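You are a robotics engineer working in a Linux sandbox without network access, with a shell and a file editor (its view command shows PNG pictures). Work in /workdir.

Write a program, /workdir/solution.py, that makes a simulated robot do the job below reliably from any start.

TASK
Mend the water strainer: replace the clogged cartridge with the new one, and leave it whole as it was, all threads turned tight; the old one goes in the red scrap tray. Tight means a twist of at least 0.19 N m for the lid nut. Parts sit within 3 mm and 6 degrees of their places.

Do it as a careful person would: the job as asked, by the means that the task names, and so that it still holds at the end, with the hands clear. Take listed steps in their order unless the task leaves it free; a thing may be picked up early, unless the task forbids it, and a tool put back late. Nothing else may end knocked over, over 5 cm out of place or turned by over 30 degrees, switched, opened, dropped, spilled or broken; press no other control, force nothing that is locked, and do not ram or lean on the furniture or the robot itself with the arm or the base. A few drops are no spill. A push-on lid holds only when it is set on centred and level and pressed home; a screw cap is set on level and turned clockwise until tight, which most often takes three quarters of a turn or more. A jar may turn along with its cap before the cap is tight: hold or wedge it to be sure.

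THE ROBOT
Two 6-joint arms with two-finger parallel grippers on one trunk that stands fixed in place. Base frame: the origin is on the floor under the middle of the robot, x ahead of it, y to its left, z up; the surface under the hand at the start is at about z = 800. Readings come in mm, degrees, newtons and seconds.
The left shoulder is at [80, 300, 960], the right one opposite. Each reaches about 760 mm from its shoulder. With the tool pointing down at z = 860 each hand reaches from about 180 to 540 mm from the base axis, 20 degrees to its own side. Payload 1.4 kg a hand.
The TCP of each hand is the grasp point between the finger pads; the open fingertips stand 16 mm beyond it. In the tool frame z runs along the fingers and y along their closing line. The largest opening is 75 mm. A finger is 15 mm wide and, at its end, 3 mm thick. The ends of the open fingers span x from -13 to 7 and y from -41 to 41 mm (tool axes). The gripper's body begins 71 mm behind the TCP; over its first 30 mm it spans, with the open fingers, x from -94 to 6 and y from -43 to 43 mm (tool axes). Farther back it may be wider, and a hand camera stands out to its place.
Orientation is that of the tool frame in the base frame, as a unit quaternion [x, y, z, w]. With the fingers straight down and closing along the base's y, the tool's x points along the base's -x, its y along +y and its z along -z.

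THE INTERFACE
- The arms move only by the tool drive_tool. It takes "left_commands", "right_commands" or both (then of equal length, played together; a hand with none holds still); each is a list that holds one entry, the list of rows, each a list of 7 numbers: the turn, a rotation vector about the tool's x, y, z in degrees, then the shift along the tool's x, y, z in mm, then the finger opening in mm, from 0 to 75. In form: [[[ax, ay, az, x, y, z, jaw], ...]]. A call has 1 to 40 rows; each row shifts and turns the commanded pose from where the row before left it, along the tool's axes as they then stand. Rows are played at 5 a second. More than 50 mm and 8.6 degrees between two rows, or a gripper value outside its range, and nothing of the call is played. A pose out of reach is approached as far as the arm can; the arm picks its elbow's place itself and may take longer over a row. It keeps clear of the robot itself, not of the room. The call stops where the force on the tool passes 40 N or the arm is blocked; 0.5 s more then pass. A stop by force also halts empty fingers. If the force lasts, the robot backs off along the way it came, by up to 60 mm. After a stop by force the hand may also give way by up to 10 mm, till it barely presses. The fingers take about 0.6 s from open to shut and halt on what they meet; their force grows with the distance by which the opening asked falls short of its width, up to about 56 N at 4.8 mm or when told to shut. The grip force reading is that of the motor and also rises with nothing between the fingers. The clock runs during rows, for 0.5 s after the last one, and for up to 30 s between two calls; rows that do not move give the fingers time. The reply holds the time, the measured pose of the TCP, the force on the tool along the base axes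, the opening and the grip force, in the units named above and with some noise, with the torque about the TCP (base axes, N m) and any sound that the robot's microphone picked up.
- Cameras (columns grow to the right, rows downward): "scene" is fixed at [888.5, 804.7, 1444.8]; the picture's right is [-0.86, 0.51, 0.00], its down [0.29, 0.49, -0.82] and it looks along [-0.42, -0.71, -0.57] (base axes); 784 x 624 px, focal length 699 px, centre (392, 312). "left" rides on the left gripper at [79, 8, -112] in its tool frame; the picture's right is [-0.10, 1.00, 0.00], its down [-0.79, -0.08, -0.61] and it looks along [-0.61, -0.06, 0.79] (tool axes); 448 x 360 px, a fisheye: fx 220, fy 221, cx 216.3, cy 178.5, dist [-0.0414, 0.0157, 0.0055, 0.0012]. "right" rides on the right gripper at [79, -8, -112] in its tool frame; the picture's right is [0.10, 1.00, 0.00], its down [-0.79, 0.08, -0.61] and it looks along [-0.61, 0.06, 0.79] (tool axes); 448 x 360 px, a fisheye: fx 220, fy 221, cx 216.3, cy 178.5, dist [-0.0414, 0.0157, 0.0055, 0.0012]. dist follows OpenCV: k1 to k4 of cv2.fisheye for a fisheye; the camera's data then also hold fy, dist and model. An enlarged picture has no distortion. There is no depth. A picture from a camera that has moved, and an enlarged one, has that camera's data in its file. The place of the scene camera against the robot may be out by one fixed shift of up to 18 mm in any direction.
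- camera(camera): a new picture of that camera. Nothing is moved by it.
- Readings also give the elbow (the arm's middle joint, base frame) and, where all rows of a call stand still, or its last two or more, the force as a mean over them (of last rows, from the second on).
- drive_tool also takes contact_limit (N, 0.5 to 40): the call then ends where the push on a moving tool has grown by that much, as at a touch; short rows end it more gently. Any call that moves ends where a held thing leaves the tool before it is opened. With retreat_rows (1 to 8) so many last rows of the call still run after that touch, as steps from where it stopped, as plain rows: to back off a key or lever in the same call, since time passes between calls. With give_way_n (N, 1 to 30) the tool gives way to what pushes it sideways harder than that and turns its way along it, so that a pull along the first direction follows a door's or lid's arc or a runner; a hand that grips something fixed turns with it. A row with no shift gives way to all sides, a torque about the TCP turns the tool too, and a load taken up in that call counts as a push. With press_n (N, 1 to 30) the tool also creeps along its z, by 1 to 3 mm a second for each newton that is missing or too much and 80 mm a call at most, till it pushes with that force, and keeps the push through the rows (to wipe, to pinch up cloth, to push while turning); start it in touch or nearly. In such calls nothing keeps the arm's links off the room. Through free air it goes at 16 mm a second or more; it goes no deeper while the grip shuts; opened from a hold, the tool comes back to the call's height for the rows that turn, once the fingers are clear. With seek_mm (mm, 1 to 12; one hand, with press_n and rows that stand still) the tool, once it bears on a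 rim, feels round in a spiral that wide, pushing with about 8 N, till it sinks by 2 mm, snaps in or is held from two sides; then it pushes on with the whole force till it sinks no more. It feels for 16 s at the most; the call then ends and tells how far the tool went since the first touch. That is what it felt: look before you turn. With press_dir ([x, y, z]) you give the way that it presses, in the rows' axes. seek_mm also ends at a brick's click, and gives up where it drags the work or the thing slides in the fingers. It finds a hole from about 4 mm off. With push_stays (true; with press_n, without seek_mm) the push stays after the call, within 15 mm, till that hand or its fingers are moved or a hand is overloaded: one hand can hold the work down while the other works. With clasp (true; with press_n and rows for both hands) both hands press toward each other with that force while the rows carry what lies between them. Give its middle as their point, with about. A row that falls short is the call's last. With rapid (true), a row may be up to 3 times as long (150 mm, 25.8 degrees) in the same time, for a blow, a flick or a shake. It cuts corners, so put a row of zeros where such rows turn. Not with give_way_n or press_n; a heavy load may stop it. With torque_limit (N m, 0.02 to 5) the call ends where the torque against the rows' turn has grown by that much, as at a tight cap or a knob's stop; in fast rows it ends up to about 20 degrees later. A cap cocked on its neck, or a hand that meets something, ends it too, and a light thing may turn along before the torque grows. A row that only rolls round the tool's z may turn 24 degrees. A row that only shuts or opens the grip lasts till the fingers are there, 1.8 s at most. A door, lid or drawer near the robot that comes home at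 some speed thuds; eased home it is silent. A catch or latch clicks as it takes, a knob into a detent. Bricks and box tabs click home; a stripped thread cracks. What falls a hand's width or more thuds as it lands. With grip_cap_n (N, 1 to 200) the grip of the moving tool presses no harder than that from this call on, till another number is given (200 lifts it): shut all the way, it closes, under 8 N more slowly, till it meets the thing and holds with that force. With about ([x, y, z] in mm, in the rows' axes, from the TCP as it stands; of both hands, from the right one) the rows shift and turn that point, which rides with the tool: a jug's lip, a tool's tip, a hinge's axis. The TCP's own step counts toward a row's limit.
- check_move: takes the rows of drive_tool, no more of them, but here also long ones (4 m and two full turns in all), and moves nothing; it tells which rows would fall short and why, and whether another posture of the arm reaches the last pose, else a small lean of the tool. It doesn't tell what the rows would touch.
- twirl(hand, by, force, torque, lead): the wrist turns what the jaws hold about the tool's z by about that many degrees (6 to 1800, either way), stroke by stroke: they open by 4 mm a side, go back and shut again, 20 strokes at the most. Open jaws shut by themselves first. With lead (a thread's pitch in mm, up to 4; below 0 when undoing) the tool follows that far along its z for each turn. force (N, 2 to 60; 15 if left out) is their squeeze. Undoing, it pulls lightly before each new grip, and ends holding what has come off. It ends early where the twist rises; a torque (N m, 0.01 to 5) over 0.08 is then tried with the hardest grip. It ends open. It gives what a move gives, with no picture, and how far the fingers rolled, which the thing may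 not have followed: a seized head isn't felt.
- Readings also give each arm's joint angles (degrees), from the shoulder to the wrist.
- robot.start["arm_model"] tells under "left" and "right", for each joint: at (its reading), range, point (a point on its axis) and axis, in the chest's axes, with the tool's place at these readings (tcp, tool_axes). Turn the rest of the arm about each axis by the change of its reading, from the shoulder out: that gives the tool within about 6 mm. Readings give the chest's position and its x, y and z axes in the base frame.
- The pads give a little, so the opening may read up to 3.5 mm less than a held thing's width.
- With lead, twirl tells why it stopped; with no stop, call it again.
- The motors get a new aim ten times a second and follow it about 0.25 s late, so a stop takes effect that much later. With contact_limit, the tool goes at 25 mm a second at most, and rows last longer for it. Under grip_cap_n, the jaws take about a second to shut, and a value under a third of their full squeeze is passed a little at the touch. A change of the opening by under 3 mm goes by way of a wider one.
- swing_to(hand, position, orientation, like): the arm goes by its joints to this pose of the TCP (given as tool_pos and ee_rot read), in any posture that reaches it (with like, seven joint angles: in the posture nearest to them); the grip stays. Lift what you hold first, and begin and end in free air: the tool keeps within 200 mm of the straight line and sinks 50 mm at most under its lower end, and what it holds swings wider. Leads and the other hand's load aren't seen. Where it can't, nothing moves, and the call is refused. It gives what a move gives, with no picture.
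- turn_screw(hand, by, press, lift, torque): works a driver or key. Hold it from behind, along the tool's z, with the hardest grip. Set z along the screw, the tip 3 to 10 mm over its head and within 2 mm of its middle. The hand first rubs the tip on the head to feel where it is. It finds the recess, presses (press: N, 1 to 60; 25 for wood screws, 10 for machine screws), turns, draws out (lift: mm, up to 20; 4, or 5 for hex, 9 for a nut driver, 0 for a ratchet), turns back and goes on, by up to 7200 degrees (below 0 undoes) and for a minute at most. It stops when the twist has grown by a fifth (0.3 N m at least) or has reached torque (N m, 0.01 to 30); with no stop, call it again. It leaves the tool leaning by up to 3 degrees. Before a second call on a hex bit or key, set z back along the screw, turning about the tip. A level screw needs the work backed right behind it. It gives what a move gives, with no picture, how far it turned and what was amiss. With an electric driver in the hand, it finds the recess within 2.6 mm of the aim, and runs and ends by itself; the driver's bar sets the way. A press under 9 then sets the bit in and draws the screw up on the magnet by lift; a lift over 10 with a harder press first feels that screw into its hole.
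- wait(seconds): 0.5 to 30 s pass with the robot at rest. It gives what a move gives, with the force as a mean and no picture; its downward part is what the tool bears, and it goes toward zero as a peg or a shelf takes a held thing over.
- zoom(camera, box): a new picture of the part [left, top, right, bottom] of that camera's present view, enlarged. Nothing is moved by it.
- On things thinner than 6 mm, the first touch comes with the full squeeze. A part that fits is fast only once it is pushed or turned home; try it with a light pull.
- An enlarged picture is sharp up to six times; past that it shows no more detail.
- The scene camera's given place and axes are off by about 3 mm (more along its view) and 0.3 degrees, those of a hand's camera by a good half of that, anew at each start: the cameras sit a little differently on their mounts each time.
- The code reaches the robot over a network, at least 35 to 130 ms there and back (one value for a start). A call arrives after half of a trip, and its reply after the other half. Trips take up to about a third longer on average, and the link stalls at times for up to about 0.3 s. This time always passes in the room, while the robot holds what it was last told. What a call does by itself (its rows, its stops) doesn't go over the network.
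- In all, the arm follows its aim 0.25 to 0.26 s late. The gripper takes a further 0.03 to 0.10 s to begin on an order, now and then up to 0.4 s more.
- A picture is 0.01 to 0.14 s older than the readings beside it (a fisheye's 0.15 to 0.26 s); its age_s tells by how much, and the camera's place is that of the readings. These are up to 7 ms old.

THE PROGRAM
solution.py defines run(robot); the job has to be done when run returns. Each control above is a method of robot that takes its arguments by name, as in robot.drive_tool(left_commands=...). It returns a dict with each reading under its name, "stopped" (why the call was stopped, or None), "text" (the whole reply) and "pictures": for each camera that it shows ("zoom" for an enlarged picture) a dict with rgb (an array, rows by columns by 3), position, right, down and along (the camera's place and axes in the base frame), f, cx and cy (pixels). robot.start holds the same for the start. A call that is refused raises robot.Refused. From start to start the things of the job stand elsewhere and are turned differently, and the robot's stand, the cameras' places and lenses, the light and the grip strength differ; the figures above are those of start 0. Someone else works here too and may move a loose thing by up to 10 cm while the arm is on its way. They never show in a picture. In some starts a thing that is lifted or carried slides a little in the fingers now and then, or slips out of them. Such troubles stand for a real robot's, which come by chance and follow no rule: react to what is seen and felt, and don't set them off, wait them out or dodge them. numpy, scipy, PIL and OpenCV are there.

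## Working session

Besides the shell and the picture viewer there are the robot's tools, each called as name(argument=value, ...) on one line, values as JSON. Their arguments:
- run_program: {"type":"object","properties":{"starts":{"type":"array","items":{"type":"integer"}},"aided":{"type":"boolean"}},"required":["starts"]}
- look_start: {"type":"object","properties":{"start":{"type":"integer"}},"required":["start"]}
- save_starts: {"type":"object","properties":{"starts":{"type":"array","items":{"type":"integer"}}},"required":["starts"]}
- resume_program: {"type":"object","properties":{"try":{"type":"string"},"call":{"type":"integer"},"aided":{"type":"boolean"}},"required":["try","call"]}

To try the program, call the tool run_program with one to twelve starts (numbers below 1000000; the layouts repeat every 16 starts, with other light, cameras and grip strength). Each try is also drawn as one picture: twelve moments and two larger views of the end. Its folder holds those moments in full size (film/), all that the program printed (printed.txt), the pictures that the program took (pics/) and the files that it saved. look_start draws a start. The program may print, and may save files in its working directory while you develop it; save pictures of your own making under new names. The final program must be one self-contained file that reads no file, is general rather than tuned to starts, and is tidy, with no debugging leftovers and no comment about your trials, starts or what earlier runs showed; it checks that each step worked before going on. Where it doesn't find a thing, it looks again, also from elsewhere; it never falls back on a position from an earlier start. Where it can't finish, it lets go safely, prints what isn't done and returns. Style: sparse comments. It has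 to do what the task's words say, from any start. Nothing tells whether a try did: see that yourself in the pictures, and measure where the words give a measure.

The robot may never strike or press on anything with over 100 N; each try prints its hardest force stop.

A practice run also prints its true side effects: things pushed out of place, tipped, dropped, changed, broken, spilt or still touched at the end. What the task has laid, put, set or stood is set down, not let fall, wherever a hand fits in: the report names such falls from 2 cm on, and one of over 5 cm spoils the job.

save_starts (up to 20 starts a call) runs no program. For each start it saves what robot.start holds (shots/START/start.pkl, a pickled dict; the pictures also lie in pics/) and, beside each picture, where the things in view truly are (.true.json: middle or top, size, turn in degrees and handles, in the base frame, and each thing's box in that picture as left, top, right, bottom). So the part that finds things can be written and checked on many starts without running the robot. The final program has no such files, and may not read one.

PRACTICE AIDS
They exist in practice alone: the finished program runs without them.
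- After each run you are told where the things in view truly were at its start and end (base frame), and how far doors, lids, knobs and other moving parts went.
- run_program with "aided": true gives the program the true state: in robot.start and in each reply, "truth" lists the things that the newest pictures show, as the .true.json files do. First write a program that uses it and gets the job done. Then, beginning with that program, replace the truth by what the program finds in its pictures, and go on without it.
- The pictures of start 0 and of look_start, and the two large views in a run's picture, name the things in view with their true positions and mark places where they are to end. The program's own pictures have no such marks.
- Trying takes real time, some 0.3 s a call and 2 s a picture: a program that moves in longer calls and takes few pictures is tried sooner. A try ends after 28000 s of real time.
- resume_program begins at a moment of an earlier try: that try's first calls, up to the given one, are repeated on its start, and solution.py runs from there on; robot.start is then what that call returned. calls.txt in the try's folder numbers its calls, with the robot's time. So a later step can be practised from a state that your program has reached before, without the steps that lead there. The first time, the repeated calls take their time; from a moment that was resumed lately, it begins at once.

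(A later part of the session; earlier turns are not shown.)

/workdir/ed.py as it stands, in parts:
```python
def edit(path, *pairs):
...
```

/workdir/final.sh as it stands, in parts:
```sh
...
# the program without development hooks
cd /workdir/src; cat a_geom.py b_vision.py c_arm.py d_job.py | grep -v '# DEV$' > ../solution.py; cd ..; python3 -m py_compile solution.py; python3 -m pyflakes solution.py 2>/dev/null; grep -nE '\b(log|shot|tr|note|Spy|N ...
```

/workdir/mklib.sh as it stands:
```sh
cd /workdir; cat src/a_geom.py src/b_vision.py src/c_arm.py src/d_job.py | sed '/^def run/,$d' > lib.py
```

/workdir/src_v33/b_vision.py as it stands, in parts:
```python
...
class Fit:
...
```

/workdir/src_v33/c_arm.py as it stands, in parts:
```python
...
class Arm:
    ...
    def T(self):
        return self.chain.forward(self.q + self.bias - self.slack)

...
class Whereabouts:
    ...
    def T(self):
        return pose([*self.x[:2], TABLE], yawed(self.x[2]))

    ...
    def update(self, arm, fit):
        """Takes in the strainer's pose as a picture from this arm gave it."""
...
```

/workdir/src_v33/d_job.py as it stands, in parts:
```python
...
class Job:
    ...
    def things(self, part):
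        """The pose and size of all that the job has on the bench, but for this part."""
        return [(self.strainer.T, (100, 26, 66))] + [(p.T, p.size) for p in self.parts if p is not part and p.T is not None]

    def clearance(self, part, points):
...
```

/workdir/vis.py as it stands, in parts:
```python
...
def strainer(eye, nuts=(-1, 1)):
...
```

View /workdir/v/a.png

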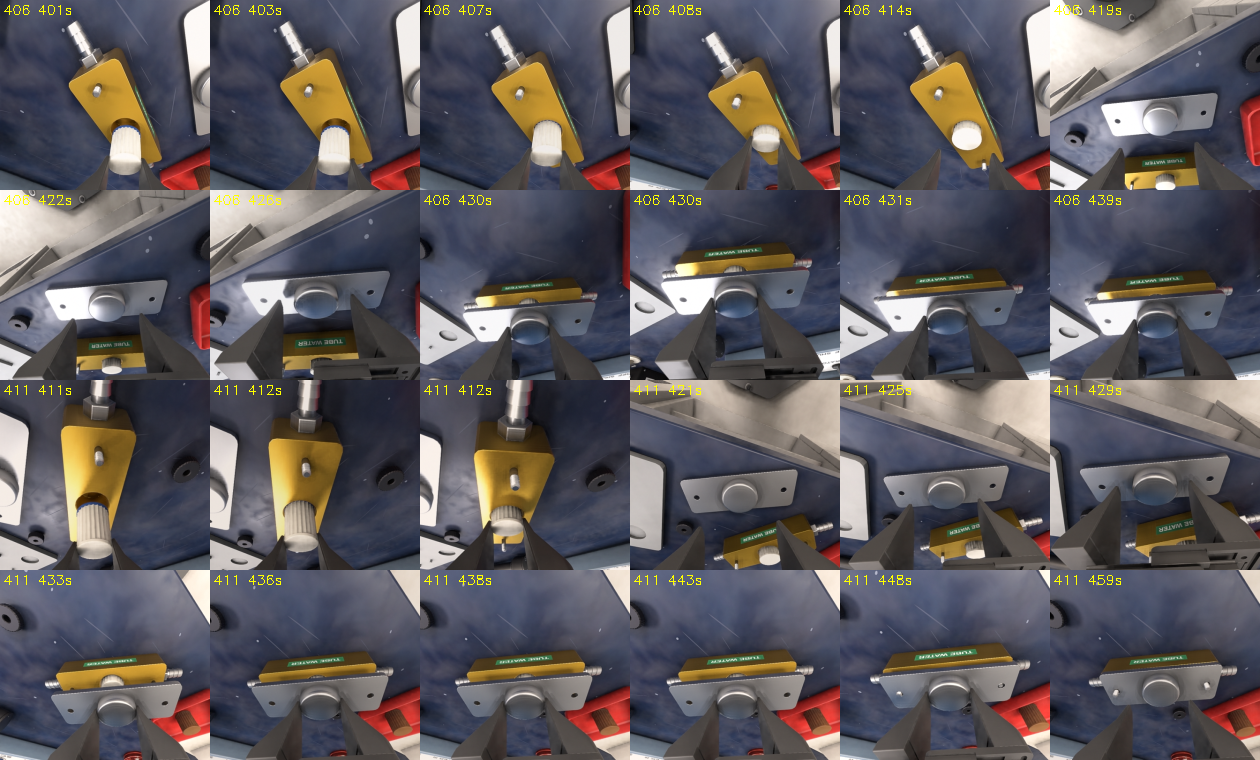

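```bash
cd /workdir && sed -n 1,450p solution.py
```

```text
import cv2
import numpy as np
from scipy.ndimage import map_coordinates
from scipy.spatial.transform import Rotation

TABLE = 800.0
UP = np.array([0, 0, 1.0])


class Trouble(Exception):
    """A step that could not be done."""


# ---------------------------------------------------------------- geometry

def rot(v):
    return cv2.Rodrigues(np.radians(np.asarray(v, float)))[0]


def rotvec(R):
    return Rotation.from_matrix(R).as_rotvec(degrees=True)


def yawed(angle):
    return rot([0, 0, angle])


def yaw_of(R):
    return np.degrees(np.arctan2(R[1, 0], R[0, 0]))


def tilt_of(R):
    return np.degrees(np.arccos(np.clip(R[2, 2], -1, 1)))


def wrap(angle, period=360):
    return (angle + period / 2) % period - period / 2


def pose(p=(0, 0, 0), R=np.eye(3)):
    T = np.eye(4)
    T[:3, :3], T[:3, 3] = R, p
    return T


def upright(point, yaw=0):
    """The pose of a thing that stands on the bench below the point."""
    return pose([point[0], point[1], TABLE], yawed(yaw))


def carry(T, points):
    return np.asarray(points, float) @ T[:3, :3].T + T[:3, 3]


def shifted(T, d):
    return pose(T[:3, 3] + d, T[:3, :3])


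def raised(T, dz):
    return shifted(T, UP * dz)


def gap(A, B):
    """The shift and turn, in base axes, that take pose A to pose B."""
    return np.r_[B[:3, 3] - A[:3, 3], rotvec(B[:3, :3] @ A[:3, :3].T)]


def line(A, B, step=20.0, turn=6.0):
    d = gap(A, B)
    n = int(max(1, np.ceil(np.linalg.norm(d[:3]) / step), np.ceil(np.linalg.norm(d[3:]) / turn)))
    return [pose(A[:3, 3] + d[:3] * k / n, rot(d[3:] * k / n) @ A[:3, :3]) for k in range(1, n + 1)]


PINCH = np.array([0, 0, 10.0])


def hand_pose(point, yaw, lean):
    """Fingers down at `point`, their tips leaning toward the heading `yaw`."""
    R = yawed(yaw) @ rot([0, -lean, 0]) @ np.diag([-1.0, 1, -1])
    return pose(np.asarray(point, float) - R @ PINCH, R)


inv = np.linalg.inv


class Chain:
    """The six moving joints of one arm."""
    MOVING = [0, 1, 3, 4, 5, 6]

    def __init__(self, start, side):
        model = start['arm_model'][side]
        chest = pose(start['chest position'], np.array(start['chest axes']).T)
        self.q0 = np.array(model['at'])[self.MOVING]
        self.low, self.high = np.array(model['range'])[self.MOVING].T
        self.points = carry(chest, np.array(model['point'])[self.MOVING])
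        axes = np.array(model['axis'])[self.MOVING] @ chest[:3, :3].T
        self.axes = axes / np.linalg.norm(axes, axis=1)[:, None]
        tool = Rotation.from_matrix(chest[:3, :3] @ np.array(model['tool_axes']).T).as_matrix()
        self.tool = pose(carry(chest, model['tcp']), tool)

    def forward(self, q, jacobian=False):
        R, t, axes, points = np.eye(3), np.zeros(3), [], []
        for axis, point, angle in zip(self.axes, self.points, q - self.q0):
            axes.append(R @ axis)
            points.append(R @ point + t)
            R = R @ rot(axis * angle)
            t = points[-1] - R @ point
        T = pose(t, R) @ self.tool
        if not jacobian:
            return T
        return T, np.vstack([np.radians(np.cross(axes, T[:3, 3] - points)).T, np.transpose(axes)])

    def inverse(self, T, q):
        for _ in range(30):
            now, J = self.forward(q, True)
            e = gap(now, T)
            if np.abs(e).max() < .01:
                return q
            d = np.linalg.solve(J.T @ J + 1e-3 * np.eye(6), J.T @ e)
            q = q + d * min(1, 25 / np.abs(d).max())
            q[2] = max(q[2], 13.0)
        return None


# ---------------------------------------------------------------- pictures

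LIGHT, BRASS, RED, BLUE, BROWN, BLACK = range(6)
CELL = 2.5
GRID = np.dstack(np.meshgrid(np.arange(150, 660, CELL), np.arange(-640, 520, CELL), indexing='ij'))


class View:
    """One picture with its camera; `fix` takes the read frame to the estimated true one."""

    def __init__(self, data, fix=np.eye(4)):
        self.rgb = data['rgb']
        self.eye = carry(fix, data['position'])
        self.axes = np.array([data['right'], data['down'], data['along']]) @ fix[:3, :3].T
        self.f = np.array([data['f'], data.get('fy', data['f'])])
        self.centre = np.array([data['cx'], data['cy']])
        self.dist = data.get('dist')
        self.mask = np.zeros(self.rgb.shape[:2], np.uint8)
        r, g, b = np.moveaxis(cv2.GaussianBlur(self.rgb.astype(np.float32), (0, 0), .7), -1, 0)
        total = r + g + b + 45
        hue = (g - b) / np.maximum(r - b, 1)
        brown = np.clip(1.6 - np.abs(hue - .39) / .13, 0, 1) * np.clip(((r - b) / total - .04) / .06, 0, 1)
        self.layers = [np.log(total), 3 * (r + .5 * g - 1.5 * b) / total,
                       1.5 * (2 * r - g - b) / total, 3 * (b - r) / total, .6 * brown]
        self.layers.append(-self.layers[LIGHT] - np.maximum(self.layers[BLUE], 0))

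    def project(self, points):
        c = (np.asarray(points, float) - self.eye) @ self.axes.T
        if self.dist is None:
            return self.centre + self.f * c[..., :2] / np.maximum(c[..., 2:], 1)
        r = np.linalg.norm(c[..., :2], axis=-1, keepdims=True) + 1e-9
        t = np.arctan2(r, c[..., 2:])
        t = t * (1 + sum(k * t ** (2 * i + 2) for i, k in enumerate(self.dist)))
        return self.centre + self.f * c[..., :2] * t / r

    def scale(self, points):
        """Pixels to a millimetre at these points."""
        d = np.asarray(points) - self.eye
        return self.f[0] / np.maximum(d @ self.axes[2] if self.dist is None else np.linalg.norm(d, axis=-1), 30)

    def shows(self, u):
        h, w = self.mask.shape
        x, y = np.clip(u[..., 0], 0, w - 1).astype(int), np.clip(u[..., 1], 0, h - 1).astype(int)
        inside = self.dist is None or np.linalg.norm(u - self.centre, axis=-1) < .93 * self.f[0]
        return (x > 2) & (y > 2) & (x < w - 3) & (y < h - 3) & inside & (self.mask[y, x] == 0)

    def cover(self, points):
        u = np.clip(self.project(points), -5e3, 5e3)
        cv2.fillConvexPoly(self.mask, cv2.convexHull(np.int32(u)), 1)

    def cover_fingers(self, T, jaw):
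        sections = [(17, (-7, 5), (-1.5, 4)), (-20, (-25, 8), (-1.5, 14)), (-60, (-70, 9), (-1.5, 34))]
        for s in (-1, 1):
            self.cover(carry(T, [[x, s * (jaw / 2 + y), z] for z, xs, ys in sections for x in xs for y in ys]))
        self.cover(carry(T, [[x, y, z] for x in (-90, -40, 8) for y in (-72, -36, 0, 36, 72) for z in (-62, -150)]))

    def plan(self, height):
        """The colour layers laid out over the bench at this height, and which cells are in sight."""
        u = self.project(np.dstack([GRID, np.full(GRID.shape[:2], TABLE + height)]))
        return [sample(layer, u) for layer in self.layers], self.shows(u)

    def colour(self, points):
        u = self.project(points)
        u = u[self.shows(u)]
        return np.array([np.median(sample(layer, u)) if len(u) else np.nan for layer in self.layers])


def sample(layer, u):
    return map_coordinates(layer, [u[..., 1] - .5, u[..., 0] - .5], order=1, mode='nearest')


# ---------------------------------------------------------------- shapes and their edges
# A solid is an upright prism: middle x, y, half sizes, corner radius, foot and top.

def disc(x, r, z0, z1):
    return (x, 0, r, r, r, z0, z1)


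def outline(solid, z, step):
    x, y, hx, hy, r = solid[:5]
    points, normals = [], []
    for k, (sx, sy) in enumerate([(1, 1), (-1, 1), (-1, -1), (1, -1)]):
        corner = np.array([x + sx * (hx - r), y + sy * (hy - r)])
        n = max(2, int(r * np.pi / 2 / step))
        a = (k + (np.arange(n) + .5) / n) * np.pi / 2
        normals.append(np.c_[np.cos(a), np.sin(a)])
        points.append(corner + r * normals[-1])
        out = np.array([np.cos((k + 1) * np.pi / 2), np.sin((k + 1) * np.pi / 2)])
        length = 2 * ((hy if k % 2 else hx) - r)
        n = int(length / step)
        normals.append(np.tile(out, (n, 1)))
        points.append(corner + r * out + np.outer((np.arange(n) + .5) / max(n, 1) * length, [-out[1], out[0]]))
    points, normals = np.vstack(points), np.vstack(normals)
    return np.c_[points, np.full(len(points), z)], np.c_[normals, np.zeros(len(points))]


def hidden(points, eye, solids):
    d = eye - points
    d /= np.linalg.norm(d, axis=1)[:, None]
    Q = points[:, None] + d[:, None] * np.r_[1:12:1.0, 12:110:2.5][None, :, None]
    out = np.zeros(len(points), bool)
    for x, y, hx, hy, r, z0, z1 in solids:
        ax = np.maximum(np.abs(Q[..., 0] - x) - hx + r, 0)
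        ay = np.maximum(np.abs(Q[..., 1] - y) - hy + r, 0)
        out |= ((np.hypot(ax, ay) < r - .05) & (Q[..., 2] > z0 + .05) & (Q[..., 2] < z1 - .05)).any(1)
    return out


class Edges:
    """Edge samples seen from `eye`: place, way out, way along, colour layer, and whether the inside is higher."""

    def __init__(self, eye, solids):
        self.eye, self.solids, self.rows = eye, list(solids), []

    def add(self, points, out, along, layer, sign):
        n = len(points)
        self.rows.append(np.c_[points, np.broadcast_to(out, (n, 3)), np.broadcast_to(along, (n, 3)),
                               np.full(n, layer), np.full(n, sign)])

    def rim(self, solid, z, layer, sign, side='all', out=None, step=2.0):
        P, N = outline(solid, z, step)
        facing = ((self.eye - P) * N).sum(1) / np.linalg.norm(self.eye - P, axis=1)
        k = {'all': facing > -2, 'near': facing > .06, 'far': facing < -.02}[side]
        self.add(P[k], N[k] if out is None else out, np.cross(UP, N[k]), layer, sign)

    def flanks(self, solid, layer, sign, step=2.0):
        P, N = outline(solid, solid[5], .3 if solid[2] < 30 else 1)
        facing = ((self.eye - P) * N).sum(1)
        z = np.arange(solid[5] + step / 2, solid[6], step)
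        for i in np.nonzero(facing * np.roll(facing, -1) < 0)[0]:
            self.add(np.c_[np.tile(P[i, :2], (len(z), 1)), z], N[i], UP, layer, sign)

    def end(self, solid, way, layer, sign, step=2.0):
        """The part of the outline that the solid's top (way 1) or foot (way -1) makes."""
        z = solid[6] if way > 0 else solid[5]
        if (self.eye[2] - z) * way > 0:
            self.rim(solid, z, layer, sign, 'far', step=step)
        else:
            self.rim(solid, z, layer, sign, 'near', way * UP, step)

    def silhouette(self, solid, layer, sign, step=2.0):
        for way in (1, -1):
            self.end(solid, way, layer, sign, step)
        self.flanks(solid, layer, sign, step)

    def visible(self):
        E = np.vstack(self.rows)
        return E[~hidden(E[:, :3] + .15 * E[:, 3:6], self.eye, self.solids)]


STUD_X, STUD_TOP, WELL_FLOOR, BODY_TOP, LID_TOP = 56.0, 61.0, 8.0, 42.0, 50.0
BODY = (0, 0, 70, 25.9, 6, .6, BODY_TOP)
BARBS = [(s * 85, 0, 16, 10, 1, 11, 31) for s in (-1, 1)]


def lid_solids(z):
    return [(0, 0, 70, 26.1, 6, z, z + 7.8), disc(0, 22, z + 7.8, z + 24)]


def knurl(x, z):
    return disc(x, 12.2, z + 5.1, z + 15.05)


def strainer_shape(lid, tight, loose):
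    """The body, with the lid if it is on and tight nuts at these x; loose nuts only hide what is behind them."""
    def edges(eye):
        e = Edges(eye, [BODY] + BARBS + [disc(x, 13.5, 54, 72) for x in loose])
        e.rim(BODY, BODY[5], BRASS, 1, 'near', -UP)
        e.flanks(BODY, BRASS, 1)
        if lid:
            e.solids += lid_solids(BODY_TOP)
            e.rim(BODY, BODY_TOP - .1, BRASS, 1, 'near', UP)
            e.rim(e.solids[-2], e.solids[-2][6], LIGHT, 1)
        else:
            e.solids += [disc(0, 16.5, BODY_TOP, 59)]
            e.rim(BODY, BODY_TOP - .2, BRASS, 1, 'far')
            e.rim(BODY, BODY_TOP - .3, LIGHT, 1, 'near')
            for s in (-1, 1):
                e.flanks(disc(s * STUD_X, 2.95, 50, 59), BRASS, -1, 1)
        for x in tight:
            e.solids.append(knurl(x, LID_TOP))
            e.silhouette(e.solids[-1], LIGHT, -1, 1.5)
        return e.visible()
    return edges


def lid_shape(eye):
    e = Edges(eye, lid_solids(0))
    e.rim(e.solids[0], 7.8, LIGHT, 1)
    for s in (-1, 1):
        e.rim(disc(s * STUD_X, 3.7, 0, 8), 7.9, LIGHT, -1, step=.7)
    e.flanks(e.solids[1], LIGHT, 0)
    return e.visible()


def nut_shape(eye):
    slope = (eye[2] - 10.5) / np.hypot(*eye[:2])
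    way = 1 if slope > 0 else -1
    grip, neck = knurl(0, .45 - .45 * way), disc(0, 6, 0, 5)
    e = Edges(eye, [grip, neck])
    e.silhouette(grip, BLACK, 1, 1)
    if abs(slope) > .25:
        e.rim(grip, 10.5 + 4.55 * way, LIGHT, 1, 'near', step=1)
        e.rim(disc(0, 11.2, 0, 16), 10.5 + 5.5 * way, LIGHT, -1, 'near', step=1)
    if abs(slope) > .5:
        e.rim(disc(0, 3.2, 0, 16), 15.06 if way > 0 else -.05, LIGHT, -1, step=.6)
    else:
        e.end(neck, -1, BLACK, 1, .6)
        e.flanks(neck, BLACK, 1, .6)
    return e.visible()


def new_shape(eye):
    ring, pleats, cap = disc(0, 15.9, .6, 3), disc(0, 15.45, 3, 47), disc(0, 15.9, 47, 49.7)
    e = Edges(eye, [pleats, cap])
    e.end(cap, 1, LIGHT, 1, .8)
    e.flanks(pleats, LIGHT, 0, 1.5)
    e.rim(disc(0, 15.3, 3, 47) if eye[2] > 3 else ring, 3.7, BLUE, -1, 'near', -UP, 1.5)
    e.end(ring, -1, BLUE, 1, 1.5)
    return e.visible()


def old_shape(eye):
    e = Edges(eye, [disc(0, 15.6, .5, 49.7)])
    e.silhouette(e.solids[0], BROWN, 1, 1.2)
    return e.visible()


def tray_shape(eye):
    e = Edges(eye, [(0, 0, 60, 60, 9, .5, 29.5)])
    e.silhouette(e.solids[0], RED, 1)
    return e.visible()


def posed(shape, T):
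    """The shape set at the pose T."""
    def edges(eye):
        E = shape(carry(inv(T), eye))
        return np.c_[carry(T, E[:, :3]), E[:, 3:6] @ T[:3, :3].T, E[:, 6:9] @ T[:3, :3].T, E[:, 9:]]
    return edges


def corners(T, size, margin=0):
    hx, hy = size[0] + margin, size[1] + margin
    return carry(T, [[x, y, z] for x in (-hx, hx) for y in (-hy, hy) for z in (0, size[2])])


# ---------------------------------------------------------------- fitting a shape to a picture

def in_picture(view, E, T):
    P = carry(T, E[:, :3])
    u = view.project(P)
    along = view.project(P + .1 * E[:, 6:9] @ T[:3, :3].T) - u
    n = np.c_[along[:, 1], -along[:, 0]] / (np.linalg.norm(along, axis=1)[:, None] + 1e-9)
    out = view.project(P + .1 * E[:, 3:6] @ T[:3, :3].T) - u
    return P, u, n * np.sign((out * n).sum(1))[:, None]


def signed(values, sign):
    """Edge response with the expected polarity; sign 0 takes either."""
    return np.where(sign == 0, np.abs(values), values * sign)


def candidates(view, shape, T, reach, turns=(0,), lifts=(0,), step=2.5, keep=3):
    """The best poses on a grid round T, by the agreement of edge directions."""
    blur = max(1.0, .6 * step * view.scale(T[:3, 3]))
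    fields = []
    for layer in view.layers:
        gy, gx = np.gradient(layer)
        fields.append(cv2.GaussianBlur(np.dstack([gx, gy]) / (np.hypot(gx, gy) + .05)[..., None], (0, 0), blur) * blur)
    fields = np.array(fields)
    h, w = view.mask.shape
    g = step * np.arange(-int(reach / step), int(reach / step) + 1)
    shifts = np.array([[x, y, 0] for x in g for y in g])
    found = []
    for turn in turns:
        turned = pose(T[:3, 3], yawed(turn) @ T[:3, :3])
        E = shape(carry(inv(turned), view.eye))
        E = E[::1 + len(E) // 200]
        for dz in lifts:
            P, _, n = in_picture(view, E, raised(turned, dz))
            U = view.project(P[None] + shifts[:, None])
            G = fields[E[:, 9].astype(int), np.clip(U[..., 1], 0, h - 1).astype(int), np.clip(U[..., 0], 0, w - 1).astype(int)]
            score = (np.clip(signed(-(G * n).sum(-1), E[:, 10]), -.3, .8) * view.shows(U)).mean(1)
            found += [(score[i], shifted(turned, shifts[i] + UP * dz)) for i in np.argsort(-score)[:keep]]
    return [T for _, T in sorted(found, key=lambda f: -f[0])[:keep]]


class Fit:
    def __init__(self, T, score, spread):
        self.T, self.score, self.spread = T, score, spread


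def refine(view, shape, T, prior, sigma, widths=(3, 2, 1.5, 1, .7, .5, .4, .4)):
    """Pulls the shape's edges onto the picture's; sigma says how far it may stray from the prior."""
    stiffness = 1 / np.array(sigma, float) ** 2
    for k, width in enumerate(widths):
        if k % 3 == 0:
            E = shape(carry(inv(T), view.eye))
        P, u, n = in_picture(view, E, T)
        px = view.scale(P)
        w = np.maximum(width * px, 1.2)
        offsets = np.linspace(-2, 2, 33) * w[:, None]
        U = u[:, None] + offsets[..., None] * n[:, None]
        g = np.zeros(offsets.shape)
        for layer in set(E[:, 9].astype(int)):
            m = E[:, 9] == layer
            half = .75 * n[m, None]
            g[m] = sample(view.layers[layer], U[m] - half) - sample(view.layers[layer], U[m] + half)
        g = np.maximum(signed(g, E[:, 10:11]), 0)
        best = np.arange(len(g)), (g ** 2 * np.exp(-.5 * (offsets / w[:, None]) ** 2)).argmax(1)
        peak = g ** 3 * (np.abs(offsets - offsets[best][:, None]) <= np.maximum(1.5, w / 4)[:, None]) + 1e-12
        d = (peak * offsets).sum(1) / peak.sum(1)
        shown = view.shows(u)
        trust = shown * g[best] ** 2 / (g[best] ** 2 + .06 ** 2)
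        moves = [np.broadcast_to(a, P.shape) for a in np.eye(3)] + [np.radians(np.cross(a, P - T[:3, 3])) for a in np.eye(3)]
        J = np.array([((view.project(P + .1 * m) - u) * n).sum(1) * 10 for m in moves]).T
        pull, x = gap(T, prior), np.zeros(6)
        for _ in range(4):
            weight = trust / (1 + ((d - J @ x) / (.6 * w)) ** 2) / (3 * w) ** 2
            spread = inv(J.T @ (J * weight[:, None]) + np.diag(stiffness))
            x = spread @ (J.T @ (weight * d) + stiffness * pull)
        T = pose(T[:3, 3] + x[:3], rot(x[3:]) @ T[:3, :3])
    hits = trust * np.exp(-.5 * ((d - J @ x) / np.maximum(.5 * px, 1)) ** 2)
    fit = Fit(T, hits.sum() / max(shown.sum(), .4 * len(shown), 1), spread)
    return fit
```

```bash
cd /workdir && sed -n 450,860p solution.py
```

```text
    return fit


def locate(view, shape, T, sigma, reach, turns=(0,), lifts=(0,), step=2.5):
    starts = candidates(view, shape, T, reach, turns, lifts, step) + [T]
    return max((refine(view, shape, S, T, sigma) for S in starts), key=lambda fit: fit.score)


# ---------------------------------------------------------------- searching the bench

def patches(mask, least):
    """Middles of the mask's connected patches of at least so many square millimetres, largest first."""
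    mask = cv2.morphologyEx(mask.astype(np.uint8), cv2.MORPH_CLOSE, np.ones((5, 5)))
    n, labels = cv2.connectedComponents(mask)
    cells = sorted((GRID[labels == k] for k in range(1, n)), key=len, reverse=True)
    return [c.mean(0) for c in cells if len(c) * CELL ** 2 >= least]


def brass_patches(view):
    layers, shown = view.plan(22)
    return patches(shown & (layers[BRASS] > .45) & (layers[RED] < .75 * layers[BRASS]), 500)


def red_patches(view):
    layers, shown = view.plan(20)
    return patches(shown & (layers[RED] > .75) & (layers[RED] > .8 * layers[BRASS]), 3000)


def round_tops(view, last, height, radius, layer, sign, keep=6):
    """Places where a level disc of this radius stands out at this height; the best and those near `last` first."""
    layers, shown = view.plan(height)
    slopes = np.gradient(cv2.GaussianBlur(layers[layer], (0, 0), .7))
    n = int(radius / CELL) + 3
    d = np.mgrid[-n:n + 1, -n:n + 1] * CELL
    r = np.hypot(*d) + 1e-6
    ring = np.exp(-.5 * ((r - radius) / 2.0) ** 2)
    score = sum(cv2.filter2D(g * shown / (np.hypot(*slopes) + .06), -1, -sign * ring * way / r / ring.sum())
                for g, way in zip(slopes, d))
    peaks = (score == cv2.dilate(score, np.ones((11, 11)))) & (score > .15)
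    way = 0 if last is None else np.clip(distance_from(last, (0, 0), GRID[peaks]), 50, 250)
    return list(GRID[peaks][np.argsort(.0015 * way - score[peaks])][:keep])


def steepness(layer):
    return cv2.morphologyEx(layer, cv2.MORPH_GRADIENT, np.ones((3, 3)))


def bare_bench(view):
    """Cells that show the bench's own dark blue, or its paler sheen, which runs on from that without an edge."""
    layers, shown = view.plan(0)
    light, blue = (cv2.medianBlur(layers[k], 5) for k in (LIGHT, BLUE))
    middle = shown & (np.abs(GRID[..., 0] - 400) < 150)
    if middle.sum() < 1000:
        return np.zeros_like(shown)
    bench = middle & (blue >= np.percentile(blue[middle], 75) - .13)
    hue, shade = np.median(blue[bench]), np.median(light[bench])
    bright = shown & (light > shade + .8) & (layers[RED] < .4)
    grey = np.clip(np.median(blue[bright]) if bright.any() else 0, hue - .36, hue - .24)
    blueness = (blue - grey) / (hue - grey)
    bare = shown & (blueness > .55) & (light < shade + .6)
    sheen = shown & (blueness > .22) & (light > shade - .1) & (steepness(light) < .25) & (steepness(blue) < .15)
    n, labels = cv2.connectedComponents(cv2.erode(np.uint8(sheen), np.ones((3, 3))), connectivity=4)
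    joined = np.bincount(labels[bare], minlength=n)[labels] > 100
    return bare | (cv2.dilate(np.uint8(joined & (labels > 0)), np.ones((3, 3))) > 0)


def near_edge(bare):
    """The row of cells at which the bench begins."""
    rows = bare.sum(1)
    return np.argmax(rows > .4 * rows.max())


def in_the_way(view, cells):
    """Those of the cells that show a thing, which has sharp edges, rather than the bench or its sheen."""
    layers, shown = view.plan(0)
    square = np.ones((5, 5))
    light, blue = (steepness(cv2.medianBlur(layers[k], 3)) for k in (LIGHT, BLUE))
    edged = cv2.dilate(np.uint8(cells & shown & ((light > .45) | (blue > .25))), square)
    return cv2.morphologyEx(edged & (cells & shown & ~bare_bench(view)), cv2.MORPH_OPEN, square[:4, :4]) > 0


def inside(mask):
    """How far each cell lies from the nearest one outside the mask."""
    return cv2.distanceTransform(mask.astype(np.uint8), cv2.DIST_L2, 5) * CELL


def at_cells(layer, points):
    """The values that a map of the bench has under these points."""
    cells = np.clip((points - GRID[0, 0]) / CELL, 0, np.array(layer.shape) - 1).astype(int)
    return layer[cells[..., 0], cells[..., 1]]


def distance_from(T, size, points=GRID):
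    """How far points on the bench lie from a thing's footprint."""
    return np.linalg.norm(np.maximum(np.abs((points - T[:2, 3]) @ yawed(yaw_of(T))[:2, :2]) - size[:2], 0), axis=-1)


def nut_guesses(view, last, level):
    return [raised(upright(p), level) for p in round_tops(view, last, level + 15, 12, LIGHT, -1)]


def cartridge_guesses(layer):
    def guesses(view, last, level):
        standing = round_tops(view, last, level + 50.5, 16, layer, 1, 4)
        lying = round_tops(view, last, level + 16, 19, layer, 1, 0 if last is None else 4)
        return [raised(upright(p), level) for p in standing + lying]
    return guesses


def tray_guesses(view, last, level):
    return [upright(p) for p in red_patches(view)]


def lid_guesses(view, last, level):
    T = upright(last[:3, 3], yaw_of(last))
    if not level:
        return candidates(view, lid_shape, T, 125, range(-90, 90, 12), step=5)
    tilts = [(0, 0, 0), (20, 0, 0), (-20, 0, 0), (0, 15, 0), (0, -15, 0)]
    fits = [locate(view, lid_shape, raised(T, level) @ pose(R=rot(tilt)), (40, 40, 20, 12, 12, 20), 52, range(-30, 31, 10),
                   (-18, 0, 18), 4) for tilt in tilts]
    return [fit.T for fit in sorted(fits, key=lambda fit: -fit.score)[:2]]


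# ---------------------------------------------------------------- one arm

FRICTION = np.array([.3, 1.1, 1.05, .85, .55, .65])
PLAY = np.array([.16, .05, .05, .09, .14, .07])
HEAVY = np.array([0, 1, 1, 0, 0, 0], bool)
ELBOW_UP = np.array([0, 35, 70, 65, 90, 0.0])


class Arm:
    """Moves a hand to true poses, allowing for the joints' friction, play and offsets."""

    def __init__(self, robot, side):
        self.robot, self.side = robot, side
        self.chain = Chain(robot.start, side)
        self.shoulder = self.chain.points[0]
        self.bias, self.slack, self.mount = np.zeros(6), np.zeros(6), np.zeros(3)
        self.lag = {1: FRICTION.copy(), -1: -FRICTION}
        self.q = self.chain.q0.copy()
        self.take(robot.start)
        self.aim, self.anchor, self.command, self.in_step = self.q.copy(), self.q.copy(), self.read, True
        self.sag, self.sightings = 0, []
        self.jaw = self.width
        self.lens = View(robot.start['pictures'][side], inv(self.read))
        self.camera_error(robot.start['pictures'][side])

    def take(self, reply):
        def get(name):
            return reply[f'{self.side}_{name}']
        self.reply = reply
        self.read = pose(get('tool_pos'), Rotation.from_quat(get('ee_rot')).as_matrix())
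        joints = np.array(get('joint angles'))[Chain.MOVING]
        q = self.chain.inverse(self.read, joints)
        q = joints if q is None else q
        self.slack = np.clip(self.slack + q - self.q, -PLAY, PLAY)
        self.q, self.width = q, get('grip_width')
        self.force = np.array(reply.get(f'{self.side}_mean force', get('ft_force')))
        self.torque = np.array(get('ft_torque'))

    @property
    def T(self):
        return self.chain.forward(self.q + self.bias - self.slack)

    @property
    def pinch(self):
        return carry(self.T, PINCH)

    @property
    def frame(self):
        """The hand's pose as its camera has it."""
        return self.T @ pose(self.mount)

    def levers(self, point, q=None):
        """How a point riding on the hand shifts and turns for a degree of each joint."""
        T, J = self.chain.forward((self.q if q is None else q) + self.bias, True)
        return np.vstack([J[:3] + np.radians(np.cross(J[3:].T, point - T[:3, 3])).T, J[3:]])

    def heading(self, point):
        return np.degrees(np.arctan2(point[1] - self.shoulder[1], point[0] - self.shoulder[0]))

    def angle(self, T):
        """How far a hand at this pose is turned from the arm's heading."""
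        return wrap(yaw_of(T) + 180 - self.heading(carry(T, PINCH)))

    def joints_for(self, T, seed=None):
        """The readings at which the hand truly has this pose, or None."""
        if seed is None:
            heading, seed = self.heading(T[:3, 3]), ELBOW_UP.copy()
            seed[[0, 5]] = np.array([heading, wrap(heading + 180 - yaw_of(T))]) * np.sign(self.chain.axes[0][2])
        q = self.chain.inverse(T, seed + self.bias)
        return None if q is None else q - self.bias

    def room(self, q):
        """Degrees left to the nearest limit."""
        if q is None:
            return -99.0
        return min((q - self.chain.low).min(), (self.chain.high - q).min(), (q[2] - 20) / 2)

    def within_reach(self, T, room=6):
        """The pose, drawn toward the shoulder as far as is needed to keep the elbow bent."""
        inward = -2 * yawed(self.heading(T[:3, 3]))[:, 0]
        for k in range(80):
            if self.room(self.joints_for(shifted(T, k * inward))) > room:
                return shifted(T, k * inward)
        raise Trouble('a pose is out of reach')

    def route(self, path):
        qs = [self.q]
        for T in path:
            qs.append(self.joints_for(T, qs[-1]))
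            if self.room(qs[-1]) < -2:
                raise Trouble('a pose is out of reach')
        return qs[1:]

    def lead(self, q, way=np.zeros(6)):
        """The aim that brings the joints to q when they move this way; an idle shoulder and elbow keep their place."""
        lag = np.select([way > 0, way < 0], [self.lag[1], self.lag[-1]], (self.lag[1] + self.lag[-1]) / 2)
        aim = np.where(HEAVY & (way == 0), self.anchor, q) + lag + self.droop(q)
        return np.clip(aim, self.chain.low + .3, self.chain.high - .3)

    def droop(self, q):
        return self.sag * self.levers(carry(self.chain.forward(q + self.bias), PINCH), q)[2] if self.sag else 0

    def play(self, aims, still=0, jaw=None, **options):
        """Sends the aims as rows, rounded here so that the commanded pose stays known, and then rows that stand still."""
        self.jaw = min(75, self.jaw if jaw is None else jaw)
        rows, command = [], self.command
        for aim in aims:
            for T in line(command, self.chain.forward(aim), 45, 25 if options.get('rapid') else 8.4):
                step = inv(command) @ T
                turn, shift = rotvec(step[:3, :3]).round(2), step[:3, 3].round(1)
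                rows.append([*turn, *shift])
                command = command @ pose(shift, rot(turn))
        rows = [[float(v) for v in (*row, self.jaw)] for row in rows + [[0] * 6] * still]
        in_step, self.in_step = self.in_step, False
        for k in range(0, len(rows), 40):
            self.take(self.robot.drive_tool(**{f'{self.side}_commands': [rows[k:k + 40]]}, **options))
            if self.reply['stopped'] or 'out of reach' in self.reply['text']:
                self.aim, self.anchor, self.command = self.q.copy(), self.q.copy(), self.read
                raise Trouble('a move was stopped')
        self.aim, self.command, self.in_step = aims[-1], command, in_step

    def drive(self, qs, still=3, learn=True, **options):
        """Runs through these joint readings, each aim leading by the friction of its joint."""
        way, run, last, aims = np.zeros(6), np.zeros(6), self.q.copy(), []
        for q in qs:
            moved = np.abs(q - last) > .2
            new = np.where(moved, np.sign(q - last), way)
            run = np.where(new == way, run, 0) + np.abs(q - last) * moved
            way, last = new, np.where(moved, q, last)
            aims.append(self.lead(q + way * PLAY, way))
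        self.play(aims, still, **options)
        self.anchor = np.where(way == 0, self.anchor, self.q)
        self.slack = np.where(run > 1.2, way * PLAY, self.slack)
        if learn and still > 1:
            for s in (1, -1):
                k = (way == s) & (run > 1.2)
                self.lag[s][k] += .3 * np.clip(self.aim - self.q - self.droop(self.q) - self.lag[s], -.8, .8)[k]

    def move(self, *poses, step=20.0, **options):
        path = [self.T]
        for T in poses:
            path += line(path[-1], T, step)
        self.drive(self.route(path[1:]), **options)

    def swivel(self, path, press=0, draw=0, **options):
        """Turns the hand about a pinch point with the wrist; the shoulder may press, or draw up toward the end."""
        q, qs, free = self.q.copy(), [], [0, 3, 4, 5]
        kept = np.eye(6)[[0, 1, 3, 5]]
        kept[2, 3:] = yawed(self.heading(self.pinch))[:, 0]
        up = np.eye(6)[1] / self.levers(self.pinch)[2, 1]
        for k, T in enumerate(path):
            q += up * draw / 8 * (k >= len(path) - 8)
            for _ in range(3):
                now = self.chain.forward(q + self.bias)
                point = carry(now, PINCH)
                error = np.r_[carry(T, PINCH) - point, gap(now, T)[3:]]
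                q[free] += np.linalg.solve(kept @ self.levers(point, q)[:, free], kept @ error)
            qs.append(q - up * press)
        self.drive(qs, **options)

    def dip(self, depth, tries=4):
        """Lowers the hand on a known arc by the shoulder alone, pushing a little harder while it falls short."""
        down = -np.eye(6)[1] / self.levers(self.pinch)[2, 1]
        goal, way = self.pinch[2] - depth, np.sign(depth)
        for k in range(tries):
            left = self.pinch[2] - goal + way * 3 * k
            self.drive([self.q + down * left * f for f in np.linspace(0, 1, int(abs(left) / 3) + 2)[1:]], learn=False)
            if way * (self.pinch[2] - goal) < 1.8 or way * self.force[2] > 18:
                return

    def nudge(self, point, error):
        """Shifts a point on the hand by a small (x, y) or (x, y, turn) with the wrist alone."""
        n, before = len(error), self.q
        d = np.zeros(6)
        d[3:3 + n] = np.linalg.solve(self.levers(point)[[0, 1, 5][:n], 3:3 + n], error)
        way = np.sign(d) * (np.abs(d) > [9, 9, 9, .05, .05, .2])
        d = np.where(way == 0, 0, d + way * PLAY - self.slack)
        push = self.lead(before + d, way)
        self.play([push] * 4 + [self.lead(before + d)])
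        for s in (1, -1):
            stuck = s * (self.q - before) < np.minimum(.2, .4 * np.abs(d))
            change = np.where(stuck, s * .25, .4 * (before + d - self.q))
            self.lag[s] = np.clip(self.lag[s] + change * (way == s), s * FRICTION - .8, s * FRICTION + .8)

    def rest(self, jaw=None, rows=1):
        """Stops pushing: the aim goes to where the arm is."""
        self.play([self.lead(self.q)], rows - 1, jaw)

    def resync(self):
        """After a stop the commanded pose is unknown; a swing to the present pose sets it anew."""
        q, read = self.q, self.read
        self.take(self.robot.swing_to(hand=self.side, position=read[:3, 3].tolist(),
                                      orientation=Rotation.from_matrix(read[:3, :3]).as_quat().tolist(),
                                      like=self.reply[f'{self.side}_joint angles']))
        self.aim, self.anchor, self.command, self.in_step = q, self.q.copy(), read, True

    def camera_error(self, data):
        """The part of the camera's given place that does not ride with the hand, fitted over all its pictures."""
        self.sightings.append(np.c_[np.eye(3), self.read[:3, :3], data['position'] - self.read[:3, 3]])
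        rows = np.vstack(self.sightings)
        weights = np.ones(len(rows))
        for _ in range(3):
            A = np.vstack([rows * weights[:, None], .2 * np.eye(3, 7)])
            x = np.linalg.lstsq(A[:, :6], A[:, 6], rcond=None)[0]
            weights = 1 / np.hypot(1, (rows[:, :6] @ x - rows[:, 6]) / .4)
        return x[:3]

    def look(self, points=None):
        """A picture from the hand, enlarged on the points if any are given."""
        if points is not None:
            u = self.lens.project(carry(inv(self.T), points))
            h, w = self.lens.mask.shape
            half = np.clip(np.ptp(u, axis=0).max() / 2 + 4, 32, 115)
            x, y = np.clip((u.min(0) + u.max(0)) / 2, [half + 40, half], [w - 40 - half, h - half])
            box = [int(v) for v in (x - half, y - half, x + half, y + half)]
            data = self.robot.zoom(camera=self.side, box=box)['pictures']['zoom']
        else:
            data = self.robot.camera(camera=self.side)['pictures'][self.side]
        view = View(data, self.frame @ inv(self.read) @ pose(-self.camera_error(data)))
        view.cover_fingers(self.T, self.width)
        return view


class Whereabouts:
    """Kalman filter for each arm's joint offsets and camera mount, and the strainer's x, y and heading."""

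    def __init__(self, arms):
        self.arms, self.x = arms, np.array([420, 0, -90.0])
        self.pinned, self.witness = False, None
        self.P = np.diag([0] * 6 + [1.2] * 3 + [0] * 6 + [1.2] * 3 + [200, 200, 90.0]) ** 2
        for k, arm in enumerate(arms):
            spread = inv(arm.chain.forward(ELBOW_UP, True)[1]) @ np.diag([6, 6, 4, 3, 3, 3.0])
            self.P[9 * k:9 * k + 6, 9 * k:9 * k + 6] = spread @ spread.T

    @property
    def T(self):
        return pose([*self.x[:2], TABLE], yawed(self.x[2]))

    def loosen(self, mm):
        self.P[18:, 18:] += np.diag([mm, mm, .7 * mm]) ** 2

    def pin(self):
        """Makes the strainer's present place the datum, so that a map of the bench stays true for both arms."""
        self.P -= self.P[:, 18:] @ np.linalg.solve(self.P[18:, 18:], self.P[18:])
        self.pinned = True

    def update(self, arm, fit):
        """Takes in the strainer's pose as a picture from this arm gave it."""
        k = 9 * self.arms.index(arm)
        in_hand = inv(arm.frame) @ fit.T
        self.P[k:k + 6, k:k + 6] += np.diag([.1, .07, .07, .1, .1, .1]) ** 2
        prior, shift = np.r_[np.concatenate([np.r_[a.bias, a.mount] for a in self.arms]), self.x], np.zeros(21)
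        for step in range(5):
            seen = arm.frame @ in_hand
            H = np.zeros((6, 21))
            H[:, k:k + 6] = -arm.levers(seen[:3, 3])
            H[:3, k + 6:k + 9] = -arm.T[:3, :3]
            H[[0, 1, 5], [18, 19, 20]] = 1
            weight = inv(H @ self.P @ H.T + fit.spread + .01 * np.eye(6))
            off = np.r_[seen[:3, 3] - self.T[:3, 3], rotvec(seen[:3, :3] @ yawed(-yaw_of(seen)))[:2],
                        wrap(yaw_of(seen) - self.x[2])] + H @ shift
            if step == 0 and off @ weight @ off > 30:
                slid = np.abs(off[[0, 1, 5]]).max()
                moved = not self.pinned or arm is self.witness and slid > 12 + abs(off[2])
                self.loosen(2 * slid * moved)
                self.P[k:k + 6, k:k + 6] += np.eye(6) * (np.abs(off[2:5] if moved else off).max() / 5) ** 2
                continue
            gain = self.P @ H.T @ weight
            shift = gain @ off
            first, second = self.arms
            first.bias, first.mount, second.bias, second.mount, self.x = np.split(prior + shift, [6, 9, 15, 18])
        self.P -= gain @ H @ self.P
        self.witness = arm


# ---------------------------------------------------------------- the job

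LEAN = 10      # at this lean the wrist stands right over the pinch point
SWING = 95     # half a stroke on a nut, in degrees
THREAD = 1440  # degrees from home to free
TIGHT = .19    # N m
LEVEL = 888    # fingers and loads cross the bench above this height
TRUNK = 185    # the robot's own stand ends short of this x
STRAINER = (72, 28, 66)
PARK = {'right': hand_pose([245, -330, 995], 0, LEAN), 'left': hand_pose([235, 300, 1000], 0, LEAN)}
GATE = hand_pose([235, 80, 990], -20, LEAN)    # the left hand's way round the leaflet
LOOKOUTS = {'right': [([260, -110, 985], 10), ([270, -270, 985], 0), ([280, 20, 975], 30), ([370, -150, 960], 15),
                      ([260, -420, 975], -15)],
```

```bash
cd /workdir && grep -n -B1 -A3 "fit = Fit(" src/b_vision.py | cut -c1-170; python3 - <<'E'
import ast,re,collections
s=open('solution.py').read()
t=ast.parse(s)
names=collections.Counter(re.findall(r'[A-Za-z_]\w*',s))
for n in ast.walk(t):
    if isinstance(n,(ast.FunctionDef,ast.ClassDef)) and names[n.name]<2: print('unused def',n.name)
    if isinstance(n,ast.Attribute) and isinstance(n.ctx,ast.Store):
        if not any(isinstance(m,ast.Attribute) and m.attr==n.attr and isinstance(m.ctx,ast.Load) for m in ast.walk(t)): print('attr never read',n.attr,n.lineno)
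for f in ast.walk(t):
    if isinstance(f,ast.FunctionDef):
        st={n.id for n in ast.walk(f) if isinstance(n,ast.Name) and isinstance(n.ctx,ast.Store)}|{a.arg for a in f.args.args}
        ld={n.id for n in ast.walk(f) if isinstance(n,ast.Name) and isinstance(n.ctx,ast.Load)}
        u=st-ld-{'_','self'}
        if u: print('unused',f.name,u)
for n in t.body:
    if isinstance(n,ast.Assign):
        for m in ast.walk(n):
            if isinstance(m,ast.Name) and isinstance(m.ctx,ast.Store) and names[m.id]<2: print('unused const',m.id)
for i,l in enumerate(s.split('\n'),1):
    if len(l)>120: print(i,len(l),l.strip()[:60])
E
grep -n "open(\|truth\|import " solution.py
```

```text
326-    hits = trust * np.exp(-.5 * ((d - J @ x) / np.maximum(.5 * px, 1)) ** 2)
327:    fit = Fit(T, hits.sum() / max(shown.sum(), .4 * len(shown), 1), spread)
328-    fit.__dict__.update(u=u, hits=hits, res=(d - J @ x) / px, E=E, J=J, px=px, n=n, P=P, weight=weight)  # DEV
329-    return fit
330-
unused tray_guesses {'level', 'last'}
407 127 G = fields[E[:, 9].astype(int), np.clip(U[..., 1], 0, h - 1)
440 125 moves = [np.broadcast_to(a, P.shape) for a in np.eye(3)] + [
568 123 fits = [locate(view, lid_shape, raised(T, level) @ pose(R=ro
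676 122 """Sends the aims as rows, rounded here so that the commande
1214 124 return [(self.strainer.T, (100, 26, 66))] + [(p.T, p.size) f
1:import cv2
2:import numpy as np
3:from scipy.ndimage import map_coordinates
4:from scipy.spatial.transform import Rotation
```

```bash
cd /workdir && head -3 src/a_geom.py && python3 - <<'E'
from ed import edit
edit('b_vision.py',
"""    fit = Fit(T, hits.sum() / max(shown.sum(), .4 * len(shown), 1), spread)
    fit.__dict__.update(u=u, hits=hits, res=(d - J @ x) / px, E=E, J=J, px=px, n=n, P=P, weight=weight)  # DEV
    return fit
""",
"""    fit = Fit(T, hits.sum() / max(shown.sum(), .4 * len(shown), 1), spread); fit.__dict__.update(u=u, hits=hits, res=(d - J @ x) / px, E=E, J=J, px=px, n=n, P=P, weight=weight); return fit  # DEV
    return Fit(T, hits.sum() / max(shown.sum(), .4 * len(shown), 1), spread)
""",
"""            G = fields[E[:, 9].astype(int), np.clip(U[..., 1], 0, h - 1).astype(int), np.clip(U[..., 0], 0, w - 1).astype(int)]
""",
"""            G = fields[E[:, 9].astype(int), np.clip(U[..., 1], 0, h - 1).astype(int),
                       np.clip(U[..., 0], 0, w - 1).astype(int)]
""",
"""        moves = [np.broadcast_to(a, P.shape) for a in np.eye(3)] + [np.radians(np.cross(a, P - T[:3, 3])) for a in np.eye(3)]
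""",
"""        moves = ([np.broadcast_to(a, P.shape) for a in np.eye(3)] +
                 [np.radians(np.cross(a, P - T[:3, 3])) for a in np.eye(3)])
""",
"""(40, 40, 20, 12, 12, 20), 52, range(-30, 31, 10),
                   (-18, 0, 18), 4) for tilt in tilts]""",
"""(40, 40, 20, 12, 12, 20), 52,
                   range(-30, 31, 10), (-18, 0, 18), 4) for tilt in tilts]""")
edit('c_arm.py', "Sends the aims as rows, rounded here so that the commanded pose stays known, and then rows that stand still.",
 "Sends the aims as rows, rounded here so that the commanded pose stays known, then rows that stand still.")
edit('d_job.py', """        return [(self.strainer.T, (100, 26, 66))] + [(p.T, p.size) for p in self.parts if p is not part and p.T is not None]
""", """        return ([(self.strainer.T, (100, 26, 66))] +
                [(p.T, p.size) for p in self.parts if p is not part and p.T is not None])
""")
s=open('src/a_geom.py').read()
open('src/a_geom.py','w').write('"""Replaces the water strainer\'s cartridge, guided by the hand cameras."""\n'+s)
E
./final.sh; python3 - <<'E'
import ast,difflib
a,b=[ast.unparse(ast.parse(open(f).read())).split('\n') for f in ('final_v33.py','solution.py')]
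print('\n'.join(l[:150] for l in difflib.unified_diff(a,b,lineterm='',n=0)))
print(max(len(l) for l in open('solution.py').read().split('\n')))
E
```

```text
import cv2
import numpy as np
from scipy.ndimage import map_coordinates
 1826 10327 83604 solution.py
--- 
+++ 
@@ -0,0 +1 @@
+"""Replaces the water strainer's cartridge, guided by the hand cameras."""
@@ -395,2 +396 @@
-    fit = Fit(T, hits.sum() / max(shown.sum(), 0.4 * len(shown), 1), spread)
-    return fit
+    return Fit(T, hits.sum() / max(shown.sum(), 0.4 * len(shown), 1), spread)
@@ -599 +599 @@
-        """Sends the aims as rows, rounded here so that the commanded pose stays known, and then rows that stand still."""
+        """Sends the aims as rows, rounded here so that the commanded pose stays known, then rows that stand still."""
119
```

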